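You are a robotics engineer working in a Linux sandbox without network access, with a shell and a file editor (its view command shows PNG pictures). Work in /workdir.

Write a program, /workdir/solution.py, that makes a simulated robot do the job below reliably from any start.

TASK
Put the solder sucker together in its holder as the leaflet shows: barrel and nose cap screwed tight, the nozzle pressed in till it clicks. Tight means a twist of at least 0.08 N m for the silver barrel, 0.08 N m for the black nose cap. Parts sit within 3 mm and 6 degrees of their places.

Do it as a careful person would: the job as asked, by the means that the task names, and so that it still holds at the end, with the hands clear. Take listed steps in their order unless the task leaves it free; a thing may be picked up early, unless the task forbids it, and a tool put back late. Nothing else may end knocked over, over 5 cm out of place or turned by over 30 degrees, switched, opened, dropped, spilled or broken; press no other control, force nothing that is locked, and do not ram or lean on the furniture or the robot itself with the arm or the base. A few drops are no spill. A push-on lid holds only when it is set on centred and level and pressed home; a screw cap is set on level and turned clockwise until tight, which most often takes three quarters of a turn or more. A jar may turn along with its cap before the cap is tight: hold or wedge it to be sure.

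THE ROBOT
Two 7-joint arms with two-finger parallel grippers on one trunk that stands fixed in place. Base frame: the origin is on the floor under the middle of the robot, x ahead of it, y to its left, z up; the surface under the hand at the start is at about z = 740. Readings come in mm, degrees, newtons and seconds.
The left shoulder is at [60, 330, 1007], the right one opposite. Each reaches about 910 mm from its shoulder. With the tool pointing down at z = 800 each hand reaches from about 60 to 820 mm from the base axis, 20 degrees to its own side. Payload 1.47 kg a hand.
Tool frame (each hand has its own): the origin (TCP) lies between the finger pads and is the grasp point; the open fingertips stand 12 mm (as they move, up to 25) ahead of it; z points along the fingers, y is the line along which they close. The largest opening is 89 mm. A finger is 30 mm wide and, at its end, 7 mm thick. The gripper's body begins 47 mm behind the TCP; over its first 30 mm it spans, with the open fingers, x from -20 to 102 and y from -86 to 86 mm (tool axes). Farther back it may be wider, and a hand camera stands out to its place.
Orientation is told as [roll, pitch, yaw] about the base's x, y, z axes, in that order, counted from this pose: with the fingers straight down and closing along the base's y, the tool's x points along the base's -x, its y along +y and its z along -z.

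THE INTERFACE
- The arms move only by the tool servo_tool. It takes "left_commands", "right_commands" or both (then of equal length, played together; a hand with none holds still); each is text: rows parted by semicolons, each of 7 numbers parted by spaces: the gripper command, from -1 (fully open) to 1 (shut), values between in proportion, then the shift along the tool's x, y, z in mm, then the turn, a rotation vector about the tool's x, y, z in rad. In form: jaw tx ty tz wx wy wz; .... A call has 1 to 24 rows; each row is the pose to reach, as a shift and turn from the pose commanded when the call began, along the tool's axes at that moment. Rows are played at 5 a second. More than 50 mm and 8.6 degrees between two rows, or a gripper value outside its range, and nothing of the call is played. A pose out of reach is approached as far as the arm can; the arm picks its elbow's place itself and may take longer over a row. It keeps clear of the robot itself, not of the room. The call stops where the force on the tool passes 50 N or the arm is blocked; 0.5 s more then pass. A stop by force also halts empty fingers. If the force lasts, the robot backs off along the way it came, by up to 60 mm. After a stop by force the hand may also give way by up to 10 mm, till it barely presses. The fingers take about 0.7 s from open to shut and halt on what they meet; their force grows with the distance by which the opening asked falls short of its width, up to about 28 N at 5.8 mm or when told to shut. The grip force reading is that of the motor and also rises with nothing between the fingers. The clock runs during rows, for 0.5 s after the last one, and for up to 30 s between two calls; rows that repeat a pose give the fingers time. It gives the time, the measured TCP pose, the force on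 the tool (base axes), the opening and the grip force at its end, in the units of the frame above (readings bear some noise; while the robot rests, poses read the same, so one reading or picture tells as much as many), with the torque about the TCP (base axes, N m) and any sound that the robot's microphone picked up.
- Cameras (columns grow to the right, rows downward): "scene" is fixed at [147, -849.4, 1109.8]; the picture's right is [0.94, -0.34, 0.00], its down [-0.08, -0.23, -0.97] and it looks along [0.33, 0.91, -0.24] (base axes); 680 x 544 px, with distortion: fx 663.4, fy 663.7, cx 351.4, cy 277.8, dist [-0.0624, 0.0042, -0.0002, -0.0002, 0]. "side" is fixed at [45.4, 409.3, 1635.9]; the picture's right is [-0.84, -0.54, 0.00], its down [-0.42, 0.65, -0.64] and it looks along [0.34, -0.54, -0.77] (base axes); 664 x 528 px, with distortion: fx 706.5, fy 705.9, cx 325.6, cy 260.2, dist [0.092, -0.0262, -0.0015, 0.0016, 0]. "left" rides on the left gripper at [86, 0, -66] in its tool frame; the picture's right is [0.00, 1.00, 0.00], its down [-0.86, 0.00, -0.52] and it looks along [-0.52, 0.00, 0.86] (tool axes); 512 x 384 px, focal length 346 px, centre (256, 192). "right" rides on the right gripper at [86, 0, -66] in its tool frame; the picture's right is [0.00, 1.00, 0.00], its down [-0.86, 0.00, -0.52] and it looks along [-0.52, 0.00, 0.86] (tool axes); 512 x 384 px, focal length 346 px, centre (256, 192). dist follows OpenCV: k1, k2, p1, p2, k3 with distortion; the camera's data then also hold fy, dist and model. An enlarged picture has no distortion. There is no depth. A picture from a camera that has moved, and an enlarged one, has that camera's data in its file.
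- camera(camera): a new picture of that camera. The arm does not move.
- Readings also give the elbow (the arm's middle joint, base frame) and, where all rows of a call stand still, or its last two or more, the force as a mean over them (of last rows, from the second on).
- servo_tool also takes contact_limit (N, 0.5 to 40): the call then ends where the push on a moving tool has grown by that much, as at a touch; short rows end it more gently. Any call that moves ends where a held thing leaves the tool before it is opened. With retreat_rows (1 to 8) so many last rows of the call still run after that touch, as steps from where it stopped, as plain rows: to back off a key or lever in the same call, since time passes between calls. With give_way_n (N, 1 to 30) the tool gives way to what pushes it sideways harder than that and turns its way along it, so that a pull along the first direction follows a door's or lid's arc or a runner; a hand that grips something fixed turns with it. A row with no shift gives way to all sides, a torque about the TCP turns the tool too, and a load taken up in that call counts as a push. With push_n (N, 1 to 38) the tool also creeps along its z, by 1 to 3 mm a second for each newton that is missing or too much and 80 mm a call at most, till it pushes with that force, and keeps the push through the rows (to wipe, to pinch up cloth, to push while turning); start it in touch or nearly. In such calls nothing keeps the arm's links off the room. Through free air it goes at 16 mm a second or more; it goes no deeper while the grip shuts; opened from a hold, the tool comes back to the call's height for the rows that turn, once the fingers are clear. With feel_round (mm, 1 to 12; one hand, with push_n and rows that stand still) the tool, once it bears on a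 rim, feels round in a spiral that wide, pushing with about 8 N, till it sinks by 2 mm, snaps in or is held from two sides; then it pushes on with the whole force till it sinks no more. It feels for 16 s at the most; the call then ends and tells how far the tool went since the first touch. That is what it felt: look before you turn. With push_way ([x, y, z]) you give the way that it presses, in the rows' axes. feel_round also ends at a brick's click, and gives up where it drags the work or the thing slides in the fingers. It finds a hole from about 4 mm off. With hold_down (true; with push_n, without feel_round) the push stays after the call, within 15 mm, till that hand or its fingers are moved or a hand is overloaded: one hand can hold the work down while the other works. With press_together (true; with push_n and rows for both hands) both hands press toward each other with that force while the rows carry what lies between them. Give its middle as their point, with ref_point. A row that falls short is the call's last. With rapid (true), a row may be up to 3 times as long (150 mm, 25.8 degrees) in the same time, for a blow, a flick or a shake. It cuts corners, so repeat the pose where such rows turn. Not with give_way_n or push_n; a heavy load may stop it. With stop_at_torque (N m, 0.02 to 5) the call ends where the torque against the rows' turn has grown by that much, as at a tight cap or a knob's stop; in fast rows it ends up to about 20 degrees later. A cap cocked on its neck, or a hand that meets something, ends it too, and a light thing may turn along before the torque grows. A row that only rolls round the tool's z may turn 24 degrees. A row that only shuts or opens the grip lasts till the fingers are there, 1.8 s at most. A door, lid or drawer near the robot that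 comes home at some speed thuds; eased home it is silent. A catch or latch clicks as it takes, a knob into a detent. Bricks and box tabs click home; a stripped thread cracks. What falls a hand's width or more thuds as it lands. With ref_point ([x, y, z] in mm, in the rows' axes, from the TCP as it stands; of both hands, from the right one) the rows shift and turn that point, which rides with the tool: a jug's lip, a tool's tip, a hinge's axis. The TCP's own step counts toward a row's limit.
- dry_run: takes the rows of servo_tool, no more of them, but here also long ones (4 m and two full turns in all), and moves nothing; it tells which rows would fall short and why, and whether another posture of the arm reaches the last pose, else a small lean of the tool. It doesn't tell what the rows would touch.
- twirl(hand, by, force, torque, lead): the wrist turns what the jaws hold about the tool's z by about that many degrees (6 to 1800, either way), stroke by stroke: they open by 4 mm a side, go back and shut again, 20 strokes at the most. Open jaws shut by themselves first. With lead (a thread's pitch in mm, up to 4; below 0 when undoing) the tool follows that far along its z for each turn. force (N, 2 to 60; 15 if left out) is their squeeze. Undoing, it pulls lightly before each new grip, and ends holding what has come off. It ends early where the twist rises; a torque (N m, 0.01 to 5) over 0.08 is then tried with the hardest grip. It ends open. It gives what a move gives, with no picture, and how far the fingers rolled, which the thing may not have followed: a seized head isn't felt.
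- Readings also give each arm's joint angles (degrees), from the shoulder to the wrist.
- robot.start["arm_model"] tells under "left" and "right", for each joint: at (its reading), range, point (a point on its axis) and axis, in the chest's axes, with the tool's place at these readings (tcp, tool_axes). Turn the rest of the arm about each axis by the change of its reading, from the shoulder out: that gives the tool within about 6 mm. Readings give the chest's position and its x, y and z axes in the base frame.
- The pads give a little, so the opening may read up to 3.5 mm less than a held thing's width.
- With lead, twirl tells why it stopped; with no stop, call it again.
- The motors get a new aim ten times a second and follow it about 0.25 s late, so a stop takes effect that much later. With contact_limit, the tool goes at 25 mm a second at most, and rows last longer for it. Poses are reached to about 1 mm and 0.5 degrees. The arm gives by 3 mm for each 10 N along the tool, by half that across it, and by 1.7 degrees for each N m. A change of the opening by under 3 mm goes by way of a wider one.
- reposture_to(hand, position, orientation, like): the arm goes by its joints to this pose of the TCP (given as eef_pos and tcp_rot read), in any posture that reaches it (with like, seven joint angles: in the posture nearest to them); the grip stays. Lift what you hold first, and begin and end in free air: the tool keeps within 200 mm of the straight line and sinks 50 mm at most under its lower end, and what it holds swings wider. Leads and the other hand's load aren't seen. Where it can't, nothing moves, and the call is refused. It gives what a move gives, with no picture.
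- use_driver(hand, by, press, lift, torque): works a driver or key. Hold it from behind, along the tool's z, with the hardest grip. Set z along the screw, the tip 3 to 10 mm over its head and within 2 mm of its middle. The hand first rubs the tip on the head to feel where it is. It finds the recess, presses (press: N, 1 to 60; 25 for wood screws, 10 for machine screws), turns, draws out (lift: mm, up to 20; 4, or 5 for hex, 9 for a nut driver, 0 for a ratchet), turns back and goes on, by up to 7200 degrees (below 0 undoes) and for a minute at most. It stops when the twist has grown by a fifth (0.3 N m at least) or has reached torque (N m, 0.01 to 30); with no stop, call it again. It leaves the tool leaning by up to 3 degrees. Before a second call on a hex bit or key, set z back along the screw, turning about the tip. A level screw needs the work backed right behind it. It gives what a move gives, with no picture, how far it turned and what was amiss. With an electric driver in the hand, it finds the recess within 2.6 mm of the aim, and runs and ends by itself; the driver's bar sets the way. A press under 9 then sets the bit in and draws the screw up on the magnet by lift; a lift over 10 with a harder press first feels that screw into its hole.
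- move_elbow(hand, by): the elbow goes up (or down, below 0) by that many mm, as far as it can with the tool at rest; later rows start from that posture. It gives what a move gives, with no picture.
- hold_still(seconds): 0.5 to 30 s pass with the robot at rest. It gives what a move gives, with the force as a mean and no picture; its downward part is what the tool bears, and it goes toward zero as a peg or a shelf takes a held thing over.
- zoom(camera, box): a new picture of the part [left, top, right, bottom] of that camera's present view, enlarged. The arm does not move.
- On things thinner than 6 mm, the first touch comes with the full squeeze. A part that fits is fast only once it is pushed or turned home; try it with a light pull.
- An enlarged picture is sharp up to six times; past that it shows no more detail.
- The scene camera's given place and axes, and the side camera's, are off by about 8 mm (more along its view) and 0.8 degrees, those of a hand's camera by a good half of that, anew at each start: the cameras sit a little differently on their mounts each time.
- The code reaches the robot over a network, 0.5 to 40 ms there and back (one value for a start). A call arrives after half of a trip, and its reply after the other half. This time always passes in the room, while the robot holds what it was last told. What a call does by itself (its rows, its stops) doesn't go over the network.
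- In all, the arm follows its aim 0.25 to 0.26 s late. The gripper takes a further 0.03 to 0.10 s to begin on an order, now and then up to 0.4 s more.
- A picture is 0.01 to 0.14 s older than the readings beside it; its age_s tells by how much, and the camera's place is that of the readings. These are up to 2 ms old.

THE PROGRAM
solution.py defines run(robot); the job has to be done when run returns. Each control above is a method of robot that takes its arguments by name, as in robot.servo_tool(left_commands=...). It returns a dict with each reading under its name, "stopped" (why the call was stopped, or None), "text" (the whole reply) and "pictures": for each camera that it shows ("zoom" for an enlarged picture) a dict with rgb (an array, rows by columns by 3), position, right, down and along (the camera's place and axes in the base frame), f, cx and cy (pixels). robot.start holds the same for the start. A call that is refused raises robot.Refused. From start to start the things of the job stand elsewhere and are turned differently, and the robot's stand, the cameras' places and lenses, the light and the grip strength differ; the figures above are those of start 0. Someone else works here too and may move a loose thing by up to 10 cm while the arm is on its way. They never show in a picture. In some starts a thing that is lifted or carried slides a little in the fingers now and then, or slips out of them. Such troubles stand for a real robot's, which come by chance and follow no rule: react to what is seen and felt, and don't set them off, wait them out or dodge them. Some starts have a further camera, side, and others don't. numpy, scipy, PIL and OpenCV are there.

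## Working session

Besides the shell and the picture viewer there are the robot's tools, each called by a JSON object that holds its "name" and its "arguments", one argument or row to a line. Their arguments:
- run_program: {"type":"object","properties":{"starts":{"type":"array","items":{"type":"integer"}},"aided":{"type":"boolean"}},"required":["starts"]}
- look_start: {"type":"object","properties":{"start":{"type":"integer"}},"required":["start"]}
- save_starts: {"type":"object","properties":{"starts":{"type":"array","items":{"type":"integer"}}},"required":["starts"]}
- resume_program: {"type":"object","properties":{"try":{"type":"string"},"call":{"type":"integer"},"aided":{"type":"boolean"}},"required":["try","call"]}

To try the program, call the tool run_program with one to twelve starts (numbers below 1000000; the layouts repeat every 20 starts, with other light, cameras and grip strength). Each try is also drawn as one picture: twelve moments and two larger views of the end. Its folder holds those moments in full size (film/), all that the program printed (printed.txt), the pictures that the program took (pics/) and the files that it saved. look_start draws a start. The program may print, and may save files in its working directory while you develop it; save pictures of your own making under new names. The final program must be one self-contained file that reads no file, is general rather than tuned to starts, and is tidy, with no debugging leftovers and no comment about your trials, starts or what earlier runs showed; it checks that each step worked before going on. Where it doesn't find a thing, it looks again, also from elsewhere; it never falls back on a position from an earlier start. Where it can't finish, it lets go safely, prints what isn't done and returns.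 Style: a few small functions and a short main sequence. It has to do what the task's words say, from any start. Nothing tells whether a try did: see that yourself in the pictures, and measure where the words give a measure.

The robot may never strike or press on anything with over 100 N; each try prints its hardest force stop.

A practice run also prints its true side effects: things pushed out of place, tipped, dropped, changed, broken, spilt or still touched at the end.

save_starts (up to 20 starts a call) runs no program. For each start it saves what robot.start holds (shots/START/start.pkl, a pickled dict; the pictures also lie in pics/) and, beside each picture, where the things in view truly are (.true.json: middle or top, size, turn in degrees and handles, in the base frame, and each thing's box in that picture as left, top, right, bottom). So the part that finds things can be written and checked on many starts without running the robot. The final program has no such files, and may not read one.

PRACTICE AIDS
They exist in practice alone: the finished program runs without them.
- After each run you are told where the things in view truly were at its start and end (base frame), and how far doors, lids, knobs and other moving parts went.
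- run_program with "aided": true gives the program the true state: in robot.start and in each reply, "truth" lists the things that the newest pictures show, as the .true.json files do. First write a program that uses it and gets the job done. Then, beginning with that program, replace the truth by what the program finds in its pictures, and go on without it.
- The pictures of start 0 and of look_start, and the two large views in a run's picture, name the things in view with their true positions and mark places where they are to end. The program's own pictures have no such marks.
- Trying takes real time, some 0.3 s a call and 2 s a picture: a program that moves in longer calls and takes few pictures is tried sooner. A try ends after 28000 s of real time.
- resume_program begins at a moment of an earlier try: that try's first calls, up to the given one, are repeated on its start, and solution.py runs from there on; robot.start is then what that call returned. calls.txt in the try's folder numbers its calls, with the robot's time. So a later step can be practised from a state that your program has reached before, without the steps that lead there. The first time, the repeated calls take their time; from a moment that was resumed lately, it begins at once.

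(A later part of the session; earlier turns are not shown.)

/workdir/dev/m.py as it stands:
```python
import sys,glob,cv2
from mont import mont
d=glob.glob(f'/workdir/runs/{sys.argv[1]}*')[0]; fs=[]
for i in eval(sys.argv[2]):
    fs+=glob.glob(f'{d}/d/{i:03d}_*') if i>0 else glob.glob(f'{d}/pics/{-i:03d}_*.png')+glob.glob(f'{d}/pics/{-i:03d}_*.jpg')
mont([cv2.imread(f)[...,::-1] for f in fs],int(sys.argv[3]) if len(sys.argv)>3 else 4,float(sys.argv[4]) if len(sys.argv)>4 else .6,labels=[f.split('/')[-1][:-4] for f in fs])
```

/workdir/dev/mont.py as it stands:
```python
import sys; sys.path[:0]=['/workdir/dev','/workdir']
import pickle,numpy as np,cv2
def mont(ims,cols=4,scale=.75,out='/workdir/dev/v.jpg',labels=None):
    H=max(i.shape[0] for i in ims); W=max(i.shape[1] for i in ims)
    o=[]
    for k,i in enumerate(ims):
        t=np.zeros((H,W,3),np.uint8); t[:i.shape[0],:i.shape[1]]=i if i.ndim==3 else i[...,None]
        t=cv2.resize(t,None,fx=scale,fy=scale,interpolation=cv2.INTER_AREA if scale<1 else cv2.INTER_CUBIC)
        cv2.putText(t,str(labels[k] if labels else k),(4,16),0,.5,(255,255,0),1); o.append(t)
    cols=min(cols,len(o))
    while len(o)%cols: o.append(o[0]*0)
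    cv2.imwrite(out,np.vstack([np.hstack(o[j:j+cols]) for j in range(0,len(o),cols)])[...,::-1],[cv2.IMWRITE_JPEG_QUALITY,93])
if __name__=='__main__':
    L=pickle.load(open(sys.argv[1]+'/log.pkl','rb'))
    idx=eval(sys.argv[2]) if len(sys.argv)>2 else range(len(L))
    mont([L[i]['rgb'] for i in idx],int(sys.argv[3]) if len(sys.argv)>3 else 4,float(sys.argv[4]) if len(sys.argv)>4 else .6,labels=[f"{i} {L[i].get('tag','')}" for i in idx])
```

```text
truly, at the end (base frame, mm): blue sucker handle middle [434.0, -200.0, 792.0], turned -91.0 degrees; brass piston middle [371.0, 77.0, 778.0], turned 37.0 degrees; steel spring middle [489.0, 20.0, 760.0], turned 136.0 degrees; yellow filter middle [268.0, -46.0, 771.0], turned 131.0 degrees; silver barrel middle [546.0, -230.0, 777.0], turned 93.0 degrees; black nose cap middle [289.0, -86.0, 774.0], turned -123.0 degrees; white nozzle middle [307.0, -144.0, 774.0], turned -59.0 degrees; silver heat sink middle [445.0, -490.0, 750.0], turned -95.0 degrees; yellow taped transformer middle [325.0, -490.0, 754.0], turned -84.0 degrees; brown flat box left side middle [401.0, -576.0, 741.0], turned to 0.0 degrees (shut 90.0, open 0.0); brown flat box left back ear middle [492.0, -576.0, 741.0], turned to 0.0 degrees (shut 90.0, open 0.0); brown flat box left front ear middle [307.0, -576.0, 741.0], turned to -0.0 degrees (shut 90.0, open 0.0)
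truly, parts that move: brown flat box left back ear turns from 90 (shut) to 0 (open) degrees: 0 at the start, 0 to 0 on the way, 0 at the end; brown flat box left side turns from 90 (shut) to 0 (open) degrees: 0 at the start, 0 to 0 on the way, 0 at the end; brown flat box left lid wing turns from 90 (shut) to 0 (open) degrees: 0 at the start, 0 to 0 on the way, 0 at the end; brown flat box left front ear turns from 90 (shut) to 0 (open) degrees: -0 at the start, -0 to -0 on the way, -0 at the end; brown flat box back wall turns from 90 (shut) to 0 (open) degrees: -0 at the start, -0 to -0 on the way, -0 at the end
A try at the handle failed: the right hand did not get to [403. -83. 859.]: stopped in row 6 (right hand): the held thing left the tool; the commanded pose is now the measured one
A try at the piston failed: the right hand did not get to [356.  -9. 949.]: stopped in row 5 (right hand): the held thing left the tool; the commanded pose is now the measured one
A try at the piston failed: the piston was not found
A try at the piston failed: the piston was not found
A try at the piston failed: the piston was not found
A try at the piston failed: the piston was not found
A try at the piston failed: the piston was not found
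Not put in: piston, barrel, spring, filter, cap, nozzle; the piston could not be put in

start 132: the program ran to its end; ended at 1094 s after 585 calls; force stops 0; side effects: none; picture: runs/030_start132/film.png
truly, at the start (base frame, mm): blue sucker handle middle [603.0, -14.0, 789.0], turned -115.0 degrees; brass piston middle [643.0, 67.0, 783.0], turned -115.0 degrees; steel spring middle [673.0, 56.0, 760.0], turned -43.0 degrees; yellow filter middle [541.0, 119.0, 771.0], turned -115.0 degrees; silver barrel middle [430.0, -36.0, 777.0], turned 35.0 degrees; black nose cap middle [586.0, 78.0, 774.0], turned 3.0 degrees; white nozzle middle [500.0, 32.0, 774.0], turned -115.0 degrees; sucker parts block middle [573.0, 51.0, 753.0], turned -115.0 degrees; yellow taped transformer middle [425.0, -440.0, 754.0], turned -84.0 degrees; silver heat sink middle [545.0, -440.0, 750.0], turned -95.0 degrees
truly, at the end (base frame, mm): blue sucker handle middle [534.0, -149.0, 792.0], turned -91.0 degrees; brass piston middle [535.0, -150.0, 814.0], turned -117.0 degrees; steel spring middle [536.0, -150.0, 872.0], turned -48.0 degrees; yellow filter middle [535.0, -150.0, 897.0], turned -118.0 degrees; silver barrel middle [535.0, -149.0, 866.0], turned 35.0 degrees; black nose cap middle [535.0, -149.0, 903.0], turned 21.0 degrees; white nozzle middle [535.0, -150.0, 919.0], turned -116.0 degrees; yellow taped transformer middle [425.0, -440.0, 754.0], turned -84.0 degrees; silver heat sink middle [545.0, -440.0, 750.0], turned -95.0 degrees; brown flat box left front ear middle [407.0, -526.0, 741.0], turned to -0.0 degrees (shut 90.0, open 0.0); brown flat box left side middle [502.0, -526.0, 741.0], turned to 0.0 degrees (shut 90.0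, open 0.0); brown flat box left back ear middle [593.0, -526.0, 741.0], turned to 0.0 degrees (shut 90.0, open 0.0)
truly, parts that move: brown flat box left front ear turns from 90 (shut) to 0 (open) degrees: -0 at the start, -0 to -0 on the way, -0 at the end; brown flat box left side turns from 90 (shut) to 0 (open) degrees: 0 at the start, 0 to 0 on the way, 0 at the end; brown flat box left back ear turns from 90 (shut) to 0 (open) degrees: 0 at the start, 0 to 0 on the way, 0 at the end; brown flat box left lid wing turns from 90 (shut) to 0 (open) degrees: 0 at the start, 0 to 0 on the way, 0 at the end; brown flat box front wall turns from 90 (shut) to 0 (open) degrees: -0 at the start, -0 to -0 on the way, -0 at the end; brown flat box wall top turns from 90 (shut) to 0 (open) degrees: -0 at the start, -0 to -0 on the way, -0 at the end; brown flat box inner wall turns from 90 (shut) to 0 (open) degrees: 0 at the start, 0 to 0 on the way, 0 at the end; brown flat box back wall turns from 90 (shut) to 0 (open) degrees: -0 at the start, -0 to -0 on the way, -0 at the end
A try at the cap failed: the fingers closed to 0.0 mm on the cap

start 133: the program ran to its end; ended at 1060 s after 578 calls; force stops 0; side effects: none; picture: runs/030_start133/film.png
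truly, at the start (base frame, mm): blue sucker handle middle [502.0, 60.0, 789.0], turned -94.0 degrees; brass piston middle [509.0, 150.0, 783.0], turned -94.0 degrees; steel spring middle [541.0, -116.0, 760.0], turned -150.0 degrees; yellow filter middle [483.0, 106.0, 771.0], turned -116.0 degrees; silver barrel middle [593.0, 164.0, 777.0], turned 132.0 degrees; black nose cap middle [393.0, 113.0, 774.0], turned -94.0 degrees; white nozzle middle [390.0, 65.0, 774.0], turned -94.0 degrees; sucker parts block middle [451.0, 109.0, 753.0], turned -94.0 degrees; yellow taped transformer middle [375.0, -340.0, 754.0], turned -84.0 degrees; silver heat sink middle [495.0, -340.0, 750.0], turned -95.0 degrees; brown flat box left front ear middle [357.0, -426.0, 741.0], turned to -0.0 degrees (shut 90.0, open 0.0); leaflet middle [719.0, -86.0, 873.0], turned -90.0 degrees; brown flat box left side middle [451.0, -426.0, 741.0], turned to 0.0 degrees (shut 90.0, open 0.0)
truly, at the end (base frame, mm): blue sucker handle middle [484.0, -50.0, 792.0], turned -91.0 degrees; brass piston middle [485.0, -49.0, 814.0], turned -101.0 degrees; steel spring middle [485.0, -49.0, 872.0], turned -151.0 degrees; yellow filter middle [485.0, -50.0, 897.0], turned -118.0 degrees; silver barrel middle [485.0, -50.0, 866.0], turned 132.0 degrees; black nose cap middle [485.0, -50.0, 903.0], turned -76.0 degrees; white nozzle middle [485.0, -50.0, 919.0], turned -94.0 degrees; yellow taped transformer middle [375.0, -340.0, 754.0], turned -84.0 degrees; silver heat sink middle [495.0, -340.0, 750.0], turned -95.0 degrees; brown flat box left side middle [451.0, -426.0, 741.0], turned to 0.0 degrees (shut 90.0, open 0.0); brown flat box left front ear middle [357.0, -426.0, 741.0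], turned to -0.0 degrees (shut 90.0, open 0.0); brown flat box left back ear middle [543.0, -426.0, 741.0], turned to 0.0 degrees (shut 90.0, open 0.0); brown flat box middle [452.0, -540.0, 741.0], turned -90.0 degrees; brown flat box front wall middle [360.0, -540.0, 741.0], turned to -0.0 degrees (shut 90.0, open 0.0); brown flat box wall top middle [334.0, -540.0, 741.0], turned to -0.0 degrees (shut 90.0, open 0.0); brown flat box back wall middle [543.0, -540.0, 741.0], turned to -0.0 degrees (shut 90.0, open 0.0)
truly, parts that move: brown flat box left front ear turns from 90 (shut) to 0 (open) degrees: -0 at the start, -0 to -0 on the way, -0 at the end; brown flat box left side turns from 90 (shut) to 0 (open) degrees: 0 at the start, 0 to 0 on the way, 0 at the end; brown flat box left back ear turns from 90 (shut) to 0 (open) degrees: 0 at the start, 0 to 0 on the way, 0 at the end; brown flat box front wall turns from 90 (shut) to 0 (open) degrees: -0 at the start, -0 to -0 on the way, -0 at the end; brown flat box wall top turns from 90 (shut) to 0 (open) degrees: -0 at the start, -0 to -0 on the way, -0 at the end; brown flat box back wall turns from 90 (shut) to 0 (open) degrees: -0 at the start, -0 to -0 on the way, -0 at the end; brown flat box left lid wing turns from 90 (shut) to 0 (open) degrees: 0 at the start, 0 to 0 on the way, 0 at the end
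A try at the cap failed: the fingers closed to 0.0 mm on the cap

start 134: the program ran to its end; ended at 951 s after 521 calls; force stops 0; side effects: none; picture: runs/030_start134/film.png
truly, at the start (base frame, mm): blue sucker handle middle [543.0, 65.0, 789.0], turned -85.0 degrees; brass piston middle [536.0, 156.0, 783.0], turned -85.0 degrees; steel spring middle [587.0, -14.0, 760.0], turned 8.0 degrees; yellow filter middle [537.0, 120.0, 771.0], turned 21.0 degrees; silver barrel middle [339.0, 78.0, 777.0], turned -135.0 degrees; black nose cap middle [427.0, 101.0, 774.0], turned -85.0 degrees; white nozzle middle [431.0, 53.0, 774.0], turned -85.0 degrees; sucker parts block middle [484.0, 106.0, 753.0], turned -85.0 degrees; leaflet middle [729.0, -31.0, 873.0], turned -94.0 degrees; yellow taped transformer middle [375.0, -340.0, 754.0], turned -84.0 degrees; silver heat sink middle [495.0, -340.0, 750.0], turned -95.0 degrees; brown flat box left side middle [451.0, -426.0, 741.0], turned to 0.0 degrees (shut 90.0, open 0.0); brown flat box left back ear middle [542.0, -426.0, 741.0], turned to 0.0 degrees (shut 90.0, open 0.0)
truly, at the end (base frame, mm): blue sucker handle middle [484.0, -50.0, 792.0], turned -92.0 degrees; brass piston middle [484.0, -50.0, 814.0], turned -85.0 degrees; steel spring middle [485.0, -52.0, 872.0], turned 15.0 degrees; yellow filter middle [485.0, -50.0, 897.0], turned 23.0 degrees; silver barrel middle [485.0, -50.0, 866.0], turned -137.0 degrees; black nose cap middle [485.0, -50.0, 903.0], turned -58.0 degrees; white nozzle middle [485.0, -50.0, 919.0], turned -85.0 degrees; yellow taped transformer middle [375.0, -340.0, 754.0], turned -84.0 degrees; silver heat sink middle [495.0, -340.0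, 750.0], turned -95.0 degrees; brown flat box left side middle [451.0, -426.0, 741.0], turned to 0.0 degrees (shut 90.0, open 0.0); brown flat box left front ear middle [357.0, -426.0, 741.0], turned to -0.0 degrees (shut 90.0, open 0.0); brown flat box left back ear middle [542.0, -426.0, 741.0], turned to 0.0 degrees (shut 90.0, open 0.0); brown flat box middle [451.0, -540.0, 741.0], turned -90.0 degrees; brown flat box front wall middle [360.0, -540.0, 741.0], turned to -0.0 degrees (shut 90.0, open 0.0); brown flat box wall top middle [334.0, -540.0, 741.0], turned to -0.0 degrees (shut 90.0, open 0.0); brown flat box back wall middle [543.0, -540.0, 741.0], turned to -0.0 degrees (shut 90.0, open 0.0)
truly, parts that move: brown flat box left side turns from 90 (shut) to 0 (open) degrees: 0 at the start, 0 to 0 on the way, 0 at the end; brown flat box left back ear turns from 90 (shut) to 0 (open) degrees: 0 at the start, 0 to 0 on the way, 0 at the end; brown flat box back wall turns from 90 (shut) to 0 (open) degrees: -0 at the start, -0 to -0 on the way, -0 at the end; brown flat box left lid wing turns from 90 (shut) to 0 (open) degrees: 0 at the start, 0 to 0 on the way, 0 at the end; brown flat box lid turns from 90 (shut) to 0 (open) degrees: -0 at the start, -0 to -0 on the way, -0 at the end; brown flat box left front ear turns from 90 (shut) to 0 (open) degrees: -0 at the start, -0 to -0 on the way, -0 at the end; brown flat box right side turns from 90 (shut) to 0 (open) degrees: 0 at the start, 0 to 0 on the way, 0 at the end; brown flat box front wall turns from 90 (shut) to 0 (open) degrees: -0 at the start, -0 to -0 on the way, -0 at the end

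start 135: the program ran to its end; ended at 1581 s after 852 calls; force stops 0; side effects: none; picture: runs/030_start135/film.png
truly, at the start (base frame, mm): blue sucker handle middle [560.0, 94.0, 789.0], turned -119.0 degrees; brass piston middle [605.0, 173.0, 783.0], turned -119.0 degrees; steel spring middle [429.0, -31.0, 760.0], turned -87.0 degrees; yellow filter middle [531.0, 205.0, 771.0], turned -83.0 degrees; silver barrel middle [404.0, 43.0, 777.0], turned -89.0 degrees; black nose cap middle [493.0, 175.0, 774.0], turned -74.0 degrees; white nozzle middle [461.0, 147.0, 774.0], turned -119.0 degrees; sucker parts block middle [535.0, 161.0, 753.0], turned -119.0 degrees; yellow taped transformer middle [375.0, -340.0, 754.0], turned -84.0 degrees; silver heat sink middle [495.0, -340.0, 750.0], turned -95.0 degrees; brown flat box left side middle [451.0, -426.0, 741.0], turned to 0.0 degrees (shut 90.0, open 0.0); brown flat box left front ear middle [357.0, -426.0, 741.0], turned to -0.0 degrees (shut 90.0, open 0.0); brown flat box left back ear middle [543.0, -426.0, 741.0], turned to 0.0 degrees (shut 90.0, open 0.0)
truly, at the end (base frame, mm): blue sucker handle middle [484.0, -50.0, 792.0], turned -91.0 degrees; brass piston middle [485.0, -49.0, 814.0], turned -121.0 degrees; steel spring middle [485.0, -48.0, 872.0], turned -82.0 degrees; yellow filter middle [485.0, -49.0, 897.0], turned -100.0 degrees; silver barrel middle [485.0, -50.0, 866.0], turned -90.0 degrees; black nose cap middle [485.0, -50.0, 903.0], turned -78.0 degrees; white nozzle middle [485.0, -50.0, 926.0], turned -131.0 degrees; yellow taped transformer middle [375.0, -340.0, 754.0], turned -84.0 degrees; silver heat sink middle [495.0, -340.0,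 750.0], turned -95.0 degrees; brown flat box left side middle [451.0, -426.0, 741.0], turned to 0.0 degrees (shut 90.0, open 0.0); brown flat box left front ear middle [357.0, -426.0, 741.0], turned to -0.0 degrees (shut 90.0, open 0.0); brown flat box left back ear middle [543.0, -426.0, 741.0], turned to 0.0 degrees (shut 90.0, open 0.0); brown flat box middle [452.0, -540.0, 741.0], turned -90.0 degrees; brown flat box front wall middle [360.0, -540.0, 741.0], turned to -0.0 degrees (shut 90.0, open 0.0); brown flat box wall top middle [334.0, -540.0, 741.0], turned to -0.0 degrees (shut 90.0, open 0.0); brown flat box back wall middle [543.0, -540.0, 741.0], turned to -0.0 degrees (shut 90.0, open 0.0)
truly, parts that move: brown flat box left side turns from 90 (shut) to 0 (open) degrees: 0 at the start, 0 to 0 on the way, 0 at the end; brown flat box left front ear turns from 90 (shut) to 0 (open) degrees: -0 at the start, -0 to -0 on the way, -0 at the end; brown flat box left back ear turns from 90 (shut) to 0 (open) degrees: 0 at the start, 0 to 0 on the way, 0 at the end; brown flat box front wall turns from 90 (shut) to 0 (open) degrees: -0 at the start, -0 to -0 on the way, -0 at the end; brown flat box wall top turns from 90 (shut) to 0 (open) degrees: -0 at the start, -0 to -0 on the way, -0 at the end; brown flat box left lid wing turns from 90 (shut) to 0 (open) degrees: 0 at the start, 0 to 0 on the way, 0 at the end; brown flat box back wall turns from 90 (shut) to 0 (open) degrees: -0 at the start, -0 to -0 on the way, -0 at the end; brown flat box lid flap turns from 90 (shut) to 0 (open) degrees: 0 at the start, 0 to 0 on the way, 0 at the end
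A try at the nozzle failed: the nozzle is not in the fingers
A try at the nozzle failed: the nozzle was not found
A try at the nozzle failed: the nozzle does not sit in its place
A try at the nozzle failed: the nozzle was not found
A try at the nozzle failed: the nozzle does not sit in its place
A try at the nozzle failed: the nozzle does not sit in its place
Not put in: nozzle; the nozzle could not be put in

start 136: the program ran to its end; ended at 1019 s after 558 calls; force stops 0; side effects: none; picture: runs/030_start136/film.png
truly, at the start (base frame, mm): blue sucker handle middle [528.0, 45.0, 789.0], turned -89.0 degrees; brass piston middle [527.0, 135.0, 783.0], turned -89.0 degrees; steel spring middle [598.0, 172.0, 760.0], turned -86.0 degrees; yellow filter middle [421.0, 116.0, 771.0], turned 77.0 degrees; silver barrel middle [281.0, 164.0, 777.0], turned 74.0 degrees; black nose cap middle [468.0, 34.0, 774.0], turned -108.0 degrees; white nozzle middle [415.0, 41.0, 774.0], turned -89.0 degrees; sucker parts block middle [472.0, 90.0, 753.0], turned -89.0 degrees; yellow taped transformer middle [325.0, -340.0, 754.0], turned -84.0 degrees; leaflet middle [736.0, 65.0, 873.0], turned -92.0 degrees; silver heat sink middle [445.0, -340.0, 750.0], turned -95.0 degrees; brown flat box left side middle [401.0, -426.0, 741.0], turned to 0.0 degrees (shut 90.0, open 0.0)
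truly, at the end (base frame, mm): blue sucker handle middle [434.0, -50.0, 792.0], turned -92.0 degrees; brass piston middle [434.0, -50.0, 814.0], turned -90.0 degrees; steel spring middle [435.0, -51.0, 872.0], turned -82.0 degrees; yellow filter middle [435.0, -50.0, 897.0], turned 178.0 degrees; silver barrel middle [435.0, -50.0, 866.0], turned 74.0 degrees; black nose cap middle [435.0, -50.0, 903.0], turned -124.0 degrees; white nozzle middle [435.0, -50.0, 919.0], turned -89.0 degrees; silver heat sink middle [445.0, -340.0, 750.0], turned -95.0 degrees; yellow taped transformer middle [325.0, -340.0, 754.0], turned -84.0 degrees; brown flat box left side middle [401.0, -426.0, 741.0], turned to 0.0 degrees (shut 90.0, open 0.0); brown flat box left back ear middle [493.0, -426.0, 741.0], turned to 0.0 degrees (shut 90.0, open 0.0); brown flat box left front ear middle [307.0, -426.0, 741.0], turned to -0.0 degrees (shut 90.0, open 0.0); brown flat box left lid wing middle [583.0, -436.0, 741.0], turned to 0.0 degrees (shut 90.0, open 0.0); brown flat box middle [402.0, -540.0, 741.0], turned -90.0 degrees; brown flat box back wall middle [493.0, -540.0, 741.0], turned to -0.0 degrees (shut 90.0, open 0.0); brown flat box front wall middle [310.0, -540.0, 741.0], turned to -0.0 degrees (shut 90.0, open 0.0)
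truly, parts that move: brown flat box left side turns from 90 (shut) to 0 (open) degrees: 0 at the start, 0 to 0 on the way, 0 at the end; brown flat box left back ear turns from 90 (shut) to 0 (open) degrees: 0 at the start, 0 to 0 on the way, 0 at the end; brown flat box left front ear turns from 90 (shut) to 0 (open) degrees: -0 at the start, -0 to -0 on the way, -0 at the end; brown flat box left lid wing turns from 90 (shut) to 0 (open) degrees: 0 at the start, 0 to 0 on the way, 0 at the end; brown flat box back wall turns from 90 (shut) to 0 (open) degrees: -0 at the start, -0 to -0 on the way, -0 at the end; brown flat box front wall turns from 90 (shut) to 0 (open) degrees: -0 at the start, -0 to -0 on the way, -0 at the end
A try at the filter failed: the fingers closed to 0.2 mm on the filter

start 137: the program ran to its end; ended at 920 s after 500 calls; force stops 0; side effects: none; picture: runs/030_start137/film.png
truly, at the start (base frame, mm): blue sucker handle middle [602.0, 59.0, 789.0], turned -91.0 degrees; brass piston middle [605.0, 149.0, 783.0], turned -91.0 degrees; steel spring middle [436.0, -50.0, 760.0], turned -83.0 degrees; yellow filter middle [561.0, 47.0, 771.0], turned -147.0 degrees; silver barrel middle [683.0, 45.0, 777.0], turned -163.0 degrees; black nose cap middle [508.0, 144.0, 774.0], turned 95.0 degrees; white nozzle middle [490.0, 59.0, 774.0], turned -91.0 degrees; sucker parts block middle [549.0, 106.0, 753.0], turned -91.0 degrees; yellow taped transformer middle [425.0, -340.0, 754.0], turned -84.0 degrees; silver heat sink middle [545.0, -340.0, 750.0], turned -95.0 degrees; brown flat box left front ear middle [407.0, -426.0, 741.0], turned to -0.0 degrees (shut 90.0, open 0.0)
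truly, at the end (base frame, mm): blue sucker handle middle [534.0, -50.0, 792.0], turned -92.0 degrees; brass piston middle [534.0, -50.0, 814.0], turned -92.0 degrees; steel spring middle [535.0, -49.0, 872.0], turned -69.0 degrees; yellow filter middle [535.0, -50.0, 897.0], turned -152.0 degrees; silver barrel middle [535.0, -50.0, 866.0], turned -165.0 degrees; black nose cap middle [535.0, -50.0, 903.0], turned 93.0 degrees; white nozzle middle [535.0, -50.0, 919.0], turned -110.0 degrees; yellow taped transformer middle [425.0, -340.0, 754.0], turned -84.0 degrees; brown flat box left front ear middle [407.0, -426.0, 741.0], turned to -0.0 degrees (shut 90.0, open 0.0); silver heat sink middle [545.0, -340.0, 750.0], turned -95.0 degrees; brown flat box left side middle [501.0, -426.0, 741.0], turned to 0.0 degrees (shut 90.0, open 0.0); brown flat box left back ear middle [593.0, -426.0, 741.0], turned to 0.0 degrees (shut 90.0, open 0.0); brown flat box front wall middle [410.0, -540.0, 741.0], turned to -0.0 degrees (shut 90.0, open 0.0); brown flat box wall top middle [384.0, -540.0, 741.0], turned to -0.0 degrees (shut 90.0, open 0.0); brown flat box inner wall middle [358.0, -540.0, 741.0], turned to 0.0 degrees (shut 90.0, open 0.0); brown flat box middle [502.0, -540.0, 741.0], turned -90.0 degrees
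truly, parts that move: brown flat box left front ear turns from 90 (shut) to 0 (open) degrees: -0 at the start, -0 to -0 on the way, -0 at the end; brown flat box left side turns from 90 (shut) to 0 (open) degrees: 0 at the start, 0 to 0 on the way, 0 at the end; brown flat box left back ear turns from 90 (shut) to 0 (open) degrees: 0 at the start, 0 to 0 on the way, 0 at the end; brown flat box front wall turns from 90 (shut) to 0 (open) degrees: -0 at the start, -0 to -0 on the way, -0 at the end; brown flat box wall top turns from 90 (shut) to 0 (open) degrees: -0 at the start, -0 to -0 on the way, -0 at the end; brown flat box inner wall turns from 90 (shut) to 0 (open) degrees: 0 at the start, 0 to 0 on the way, 0 at the end; brown flat box left lid wing turns from 90 (shut) to 0 (open) degrees: 0 at the start, 0 to 0 on the way, 0 at the end

start 138: the program ran to its end; ended at 927 s after 507 calls; force stops 0; side effects: none; picture: runs/030_start138/film.png
truly, at the start (base frame, mm): blue sucker handle middle [505.0, -84.0, 789.0], turned -78.0 degrees; brass piston middle [486.0, 5.0, 783.0], turned -78.0 degrees; steel spring middle [279.0, -128.0, 760.0], turned -110.0 degrees; yellow filter middle [373.0, -64.0, 771.0], turned 37.0 degrees; silver barrel middle [565.0, -110.0, 777.0], turned 112.0 degrees; black nose cap middle [434.0, -102.0, 774.0], turned -75.0 degrees; white nozzle middle [395.0, -110.0, 774.0], turned -78.0 degrees; sucker parts block middle [442.0, -50.0, 753.0], turned -78.0 degrees; silver heat sink middle [445.0, -490.0, 750.0], turned -95.0 degrees; yellow taped transformer middle [325.0, -490.0, 754.0], turned -84.0 degrees; leaflet middle [722.0, -74.0, 873.0], turned -86.0 degrees; brown flat box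 left side middle [402.0, -576.0, 741.0], turned to 0.0 degrees (shut 90.0, open 0.0); brown flat box left back ear middle [493.0, -576.0, 741.0], turned to 0.0 degrees (shut 90.0, open 0.0); brown flat box left lid wing middle [583.0, -586.0, 741.0], turned to 0.0 degrees (shut 90.0, open 0.0)
truly, at the end (base frame, mm): blue sucker handle middle [434.0, -200.0, 792.0], turned -91.0 degrees; brass piston middle [435.0, -199.0, 814.0], turned -80.0 degrees; steel spring middle [434.0, -201.0, 872.0], turned -100.0 degrees; yellow filter middle [434.0, -200.0, 897.0], turned 45.0 degrees; silver barrel middle [435.0, -200.0, 866.0], turned 110.0 degrees; black nose cap middle [435.0, -200.0, 903.0], turned -74.0 degrees; white nozzle middle [435.0, -200.0, 919.0], turned -79.0 degrees; silver heat sink middle [445.0, -490.0, 750.0], turned -95.0 degrees; yellow taped transformer middle [325.0, -490.0, 754.0], turned -84.0 degrees; brown flat box left side middle [402.0, -576.0, 741.0], turned to 0.0 degrees (shut 90.0, open 0.0); brown flat box left back ear middle [493.0, -576.0, 741.0], turned to 0.0 degrees (shut 90.0, open 0.0); brown flat box left front ear middle [307.0, -576.0, 741.0], turned to -0.0 degrees (shut 90.0, open 0.0)
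truly, parts that move: brown flat box left side turns from 90 (shut) to 0 (open) degrees: 0 at the start, 0 to 0 on the way, 0 at the end; brown flat box left back ear turns from 90 (shut) to 0 (open) degrees: 0 at the start, 0 to 0 on the way, 0 at the end; brown flat box left lid wing turns from 90 (shut) to 0 (open) degrees: 0 at the start, 0 to 0 on the way, 0 at the end; brown flat box left front ear turns from 90 (shut) to 0 (open) degrees: -0 at the start, -0 to -0 on the way, -0 at the end

start 139: the program ran to its end; ended at 938 s after 516 calls; force stops 0; side effects: none; picture: runs/030_start139/film.png
truly, at the start (base frame, mm): blue sucker handle middle [369.0, -7.0, 789.0], turned -88.0 degrees; brass piston middle [368.0, 84.0, 783.0], turned -88.0 degrees; steel spring middle [265.0, 179.0, 760.0], turned 24.0 degrees; yellow filter middle [330.0, 101.0, 771.0], turned 107.0 degrees; silver barrel middle [489.0, -2.0, 777.0], turned -167.0 degrees; black nose cap middle [255.0, 36.0, 774.0], turned -88.0 degrees; white nozzle middle [257.0, -12.0, 774.0], turned -88.0 degrees; sucker parts block middle [313.0, 38.0, 753.0], turned -88.0 degrees; silver heat sink middle [445.0, -340.0, 750.0], turned -95.0 degrees; yellow taped transformer middle [325.0, -340.0, 754.0], turned -84.0 degrees; leaflet middle [715.0, 91.0, 873.0], turned -76.0 degrees; brown flat box left side middle [401.0, -426.0, 741.0], turned to 0.0 degrees (shut 90.0, open 0.0); brown flat box left back ear middle [493.0, -426.0, 741.0], turned to 0.0 degrees (shut 90.0, open 0.0); brown flat box left front ear middle [307.0, -426.0, 741.0], turned to -0.0 degrees (shut 90.0, open 0.0); brown flat box left lid wing middle [583.0, -436.0, 741.0], turned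 to 0.0 degrees (shut 90.0, open 0.0)
truly, at the end (base frame, mm): blue sucker handle middle [433.0, -50.0, 792.0], turned -91.0 degrees; brass piston middle [435.0, -49.0, 814.0], turned -88.0 degrees; steel spring middle [433.0, -50.0, 872.0], turned 13.0 degrees; yellow filter middle [435.0, -50.0, 897.0], turned 109.0 degrees; silver barrel middle [435.0, -50.0, 866.0], turned -167.0 degrees; black nose cap middle [435.0, -50.0, 903.0], turned -88.0 degrees; white nozzle middle [435.0, -50.0, 919.0], turned -63.0 degrees; silver heat sink middle [445.0, -340.0, 750.0], turned -95.0 degrees; yellow taped transformer middle [325.0, -340.0, 754.0], turned -84.0 degrees; brown flat box left side middle [401.0, -426.0, 741.0], turned to 0.0 degrees (shut 90.0, open 0.0); brown flat box left back ear middle [493.0, -426.0, 741.0], turned to 0.0 degrees (shut 90.0, open 0.0); brown flat box left front ear middle [307.0, -426.0, 741.0], turned to -0.0 degrees (shut 90.0, open 0.0); brown flat box left lid wing middle [583.0, -436.0, 741.0], turned to 0.0 degrees (shut 90.0, open 0.0); brown flat box middle [402.0, -540.0, 741.0], turned -90.0 degrees; brown flat box back wall middle [493.0, -540.0, 741.0], turned to -0.0 degrees (shut 90.0, open 0.0); brown flat box front wall middle [310.0, -540.0, 741.0], turned to -0.0 degrees (shut 90.0, open 0.0)
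truly, parts that move: brown flat box left side turns from 90 (shut) to 0 (open) degrees: 0 at the start, 0 to 0 on the way, 0 at the end; brown flat box left back ear turns from 90 (shut) to 0 (open) degrees: 0 at the start, 0 to 0 on the way, 0 at the end; brown flat box left front ear turns from 90 (shut) to 0 (open) degrees: -0 at the start, -0 to -0 on the way, -0 at the end; brown flat box left lid wing turns from 90 (shut) to 0 (open) degrees: 0 at the start, 0 to 0 on the way, 0 at the end; brown flat box back wall turns from 90 (shut) to 0 (open) degrees: -0 at the start, -0 to -0 on the way, -0 at the end; brown flat box front wall turns from 90 (shut) to 0 (open) degrees: -0 at the start, -0 to -0 on the way, -0 at the end
```

```bash
cd /workdir; sed -n '/fit nozzle/,$p' runs/030_start135/o.txt | grep -v "loose" | cut -c1-200 | head -32; grep -n "gap 0\.[0-9] " runs/030_start135/c.txt | head -3 | cut -c1-220; echo; sed -n '/A try/,$p' runs/030_start131/o.txt | grep "fit handle\|fit piston\|search piston\|A try" | cut -c1-220 | head -14
```

```text
  fit nozzle 0.39 foot [461.12 147.78 760.39] axis [ 0.11 -0.22] yaw 0.0 | moved [ 0.12 -0.72  0.39] top [ 0.17 -0.82  0.39] pics [60, 61]
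  fit nozzle 0.23 foot [485.71 -50.29 919.11] axis [-1.89 -0.63] yaw -0.1 | moved [ 0.38 -0.05 -8.18] top [-0.45 -0.35 -8.2 ] pics [62, 63, 64]
>> A try at the nozzle failed: the nozzle is not in the fingers
  search nozzle [(0.09, 500, 252, 760), (0.09, 228, -94, 760), (0.08, 716, -54, 760), (0.08, 562, 74, 760)]
  search nozzle [(0.08, 484, -52, 740), (0.07, 647, 174, 746, 146), (0.07, 480, -56, 766), (0.07, 636, 168, 772, 146), (0.06, 594, 87, 772, 146), (0.06, 486, -65, 746, 94)]
  note nozzle 55 s
  fit nozzle 0.20 foot [484.83 -49.49 903.48] axis [ 0.5  -0.57] yaw 0.9 | moved [ 0.03  0.23 -1.48] top [ 0.27  0.01 -1.49] pics [65, 66]
  fit nozzle 0.05 foot [500.58 250.88 759.87] axis [-0.13 -0.16] yaw -0.0 | moved [ 0.58 -1.12 -0.13] top [ 0.51 -1.2  -0.13] pics [67, 68]
  fit nozzle 0.02 foot [228.45 -98.15 759.92] axis [0.08 0.04] yaw -0.0 | moved [-0.05 -3.65 -0.08] top [-0.01 -3.63 -0.08] pics [69, 70]
#556 t1052.0 servo_tool right n14 {} -> [699.7, -71.4, 971.1] [0.3, 0.1, -59.3] F[-0.5, 0.1, 0.0] T[-0.01, 0.0, -0.04] gap 89.0 0.1 
#558 t1053.3 servo_tool right n11 {} -> [700.7, -71.7, 968.2] [0.2, 0.0, -53.1] F[0.1, -1.2, 1.9] T[0.14, -0.03, 0.0] gap 89.0 0.0 
  fit nozzle 0.06 foot [722.45 -53.29 760.02] axis [-0.31 -0.01] yaw -0.0 | moved [6.45 0.71 0.02] top [6.3  0.71 0.02] pics [71, 72]
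#560 t1054.7 servo_tool right n5 {} -> [700.1, -71.2, 970.4] [0.3, 0.0, -52.6] F[-0.1, -0.1, -0.4] T[-0.03, 0.01, 0.02] gap 89.0 0.1 
  fit nozzle 0.07 foot [557.89  74.77 759.85] axis [-0.01  0.11] yaw 0.0 | moved [-3.61  1.27 -0.15] top [-3.61  1.33 -0.15] pics [73, 74]
  fit nozzle 0.10 foot [646.58 171.87 743.49] axis [-49.2   29.33] yaw -32.5 | moved [-2.51 -1.43 -1.  ] top [-1.87 -3.13 -1.05] pics [75, 76, 77]
  fit nozzle 0.10 foot [637.99 168.23 770.89] axis [-49.88  27.87] yaw -31.7 | moved [-1.11  1.59 -1.25] top [ 0.96 -0.89 -1.43] pics [78, 79, 80]
  fit nozzle 0.08 foot [595.59  89.89 770.9 ] axis [-48.13  27.54] yaw -32.1 | moved [-1.1   3.56  0.59] top [ 5.96  1.43 -0.4 ] pics [81, 82, 83]
>> A try at the nozzle failed: the nozzle was not found
  search nozzle [(0.09, 500, 252, 760), (0.08, 722, -52, 760), (0.08, 558, 76, 760), (0.08, 726, -9, 760)]
  search nozzle [(0.08, 480, -56, 766), (0.08, 484, -56, 740), (0.07, 645, 178, 746, 146), (0.06, 483, -65, 746, 77), (0.06, 484, -81, 740), (0.06, 483, -66, 772, 94)]
  note nozzle 41 s
  fit nozzle 0.38 foot [485.06 -49.57 912.31] axis [ 0.23 -0.75] yaw 0.7 | moved [0.26 0.17 7.34] top [ 0.37 -0.14  7.34] pics [84, 85]
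  fit nozzle 0.20 foot [485.07 -49.34 903.3 ] axis [ 0.3  -1.19] yaw 1.6 | moved [ 0.27  0.39 -1.67] top [ 0.42 -0.14 -1.68] pics [86, 87]
>> A try at the nozzle failed: the nozzle does not sit in its place
  search nozzle [(0.09, 484, -56, 760), (0.08, 557, 76, 760), (0.08, 708, -69, 760), (0.08, 710, 4, 760)]
  search nozzle [(0.1, 482, -16, 740), (0.09, 482, -52, 766), (0.08, 733, -174, 746, 111), (0.08, 488, -66, 772, 94), (0.08, 732, -150, 746, 111), (0.08, 558, 67, 772, 60)]
  note nozzle 53 s
  fit nozzle 0.22 foot [485.16 -49.42 903.37] axis [ 0.01 -0.78] yaw 0.7 | moved [ 0.36  0.31 -1.6 ] top [ 0.37 -0.02 -1.6 ] pics [88, 89]
  fit nozzle 0.13 foot [483.76 -12.3  739.59] axis [0. 0.] yaw 0.0 | moved [ 1.76  4.2  -0.41] top [ 1.76  4.2  -0.41] pics [90, 91]
  fit nozzle 0.13 foot [ 725.02 -147.51  748.95] axis [ 15.09 -54.93] yaw -71.6 | moved [ 2.95 -1.97  0.82] top [-0.07  0.97  0.5 ] pics [92, 93, 94]
#708 t1324.8 servo_tool right n5 {} -> [725.8, -158.4, 976.8] [0.0, 0.2, 111.5] F[0.0, 0.6, -0.7] T[0.0, 0.01, -0.01] gap 89.0 0.0 
  fit nozzle 0.08 foot [557.5   74.84 759.91] axis [-0.05  0.12] yaw 0.0 | moved [ 0.5  -1.66 -0.09] top [ 0.48 -1.6  -0.09] pics [95, 96]

>> A try at the handle failed: the right hand did not get to [403. -83. 859.]: stopped in row 6 (right hand): the held thing left the tool; the commanded pose is now the measured one
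  search piston [(0.17, 356, -6, 745), (0.09, 420, -81, 745), (0.09, 392, -98, 745), (0.08, 386, -78, 745)]
  fit handle 0.05 foot [ 433.83 -200.13  743.85] axis [1.13 0.22] yaw -2.8 | moved [-0.94 -0.26 -4.03] top [ 0.79  0.11 -4.04] pics [7, 8]
  fit handle 0.45 foot [403.71 -83.14 744.19] axis [-0.11 -0.08] yaw 29.2 | moved [ 0.12  0.07 -0.12] top [-0.01 -0.01 -0.12] pics [9, 10, 11]
  fit handle 0.42 foot [ 435.63 -199.56  797.28] axis [-0.81  0.15] yaw -1.1 | moved [-0.6   0.11  1.7 ] top [-1.32  0.35  1.69] pics [12, 13, 14]
  fit handle 0.41 foot [ 434.71 -199.44  747.86] axis [-0.03 -0.05] yaw -0.1 | moved [-0.07  0.45 -0.01] top [-0.12  0.38 -0.01] pics [15, 16]
  fit piston 0.47 foot [355.21  -4.55 745.04] axis [ 0.44 -2.41] yaw 0.0 | moved [-0.79  1.45  0.04] top [-0.2  -1.75 -0.03] pics [17, 18]
>> A try at the piston failed: the right hand did not get to [356.  -9. 949.]: stopped in row 5 (right hand): the held thing left the tool; the commanded pose is now the measured one
  search piston [(0.17, 382, 74, 745), (0.07, 452, -195, 745), (0.06, 287, -64, 745), (0.06, 380, 27, 745)]
  search piston [(0.14, 382, 74, 740), (0.13, 384, 72, 766), (0.06, 376, 10, 748, 92), (0.05, 348, 20, 774, 63), (0.05, 412, 139, 774, -122), (0.05, 390, -3, 774, 102)]
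  fit piston 0.17 foot [ 435.88 -199.53  767.35] axis [-0.45  0.52] yaw -0.4 | moved [ 1.11  0.38 -8.52] top [ 0.5   1.06 -8.53] pics [19, 20]
  fit piston 0.13 foot [373.68  72.89 744.97] axis [-0.2  -0.38] yaw -0.0 | moved [-7.82 -0.61 -0.03] top [-8.08 -1.11 -0.03] pics [21, 22]
  fit piston 0.19 foot [373.87  72.5  740.02] axis [-0.12 -0.01] yaw -0.0 | moved [-7.63 -1.    0.02] top [-7.8  -1.01  0.02] pics [23, 24]
  fit piston 0.15 foot [376.21  78.16 766.12] axis [ 0.94 -0.87] yaw 0.0 | moved [-8.29  6.16  0.12] top [-7.04  5.01  0.1 ] pics [25, 26]
```

```bash
cd /workdir; awk '{n=substr($1,2)+0; if(n>=474 && n<=504) print}' runs/030_start135/c.txt | sed 's/servo_tool//; s/T\[.*\] gap/gap/; s/\[[-0-9., ]*\]$//' | cut -c1-170; python dev/m.py 030_start135 "[62,63,64,84,85]" 5 0.5
```

```text
#476 t910.2  left n5 {} -> [484.3, 115.2, 977.1] [0.1, -52.9, -89.7] F[0.0, 1.3, -0.5] gap 88.5 0.0  
#479 t913.0  left n5 {} -> [484.7, 114.7, 1060.3] [0.1, -53.0, -90.0] F[0.4, -0.9, 0.6] gap 88.5 0.1  
#480 t915.7  left n11 {} -> [429.8, 450.0, 1100.7] [-0.2, -29.7, -89.7] F[0.3, -0.3, -0.2] gap 88.5 0.2  
#481 t916.5 reposture_to left n1 {'position': [430, 450, 1100], 'orientation': [0, -30, -90]} -> [429.9, 450.0, 1099.9] [-0.2, -29.7, -89.7] F[0.7, -0.8, -0.6] gap 88.5 0
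#482 t917.6  right n3 {} -> [485.0, -50.2, 963.0] [0.0, -0.2, 0.1] F[-0.4, -1.1, 0.1] gap 5.5 13.1  
#483 t919.6  right n4 {} -> [485.0, -50.2, 963.0] [0.0, -0.2, 0.1] F[0.0, -0.1, -0.6] gap 23.9 0.2  
#484 t921.3  right n6 {} -> [485.0, -50.2, 1007.1] [0.0, -0.2, 0.1] F[0.1, -0.5, 0.3] gap 23.9 0.0  
#485 t922.6  right n4 {} -> [484.6, -50.1, 1059.8] [0.1, -0.3, 0.1] F[-0.4, -0.4, -0.5] gap 23.9 0.0  
#486 t925.2  right n10 {} -> [431.1, -359.5, 1100.1] [0.3, 0.1, -44.9] F[-0.3, 0.2, -0.6] gap 23.9 0.1  
#487 t927.1  right n4 {} -> [431.2, -359.3, 1100.1] [0.2, 0.1, -44.9] F[0.6, 0.7, -0.9] gap 89.0 0.0  
#488 t928.2 reposture_to right n1 {'position': [430, -360, 1100], 'orientation': [0, 0, -45]} -> [429.9, -359.7, 1100.4] [0.2, 0.1, -44.9] F[1.1, -0.2, -0.9] gap 89.0 0.1
#489 t929.7  left n5 {} -> [429.2, 359.5, 1099.8] [-0.2, -30.0, -89.8] F[0.4, -0.1, -0.5] gap 88.5 0.0  
#490 t934.1 reposture_to left n1 {'position': [430, 360, 1100], 'orientation': [0, 0, 45]} -> [429.9, 359.9, 1100.2] [0.2, 0.1, 44.9] F[0.8, -0.3, 0.2] gap 88.5 0.0  
#491 t936.6  left n10 {} -> [482.5, 164.2, 1100.9] [0.0, 28.9, 0.2] F[0.9, -0.5, 0.1] gap 88.5 0.0  
#492 t939.2  right n10 {} -> [483.3, -94.9, 1098.6] [-0.1, 29.1, -0.3] F[0.1, 0.1, 0.0] gap 89.0 0.0  
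```

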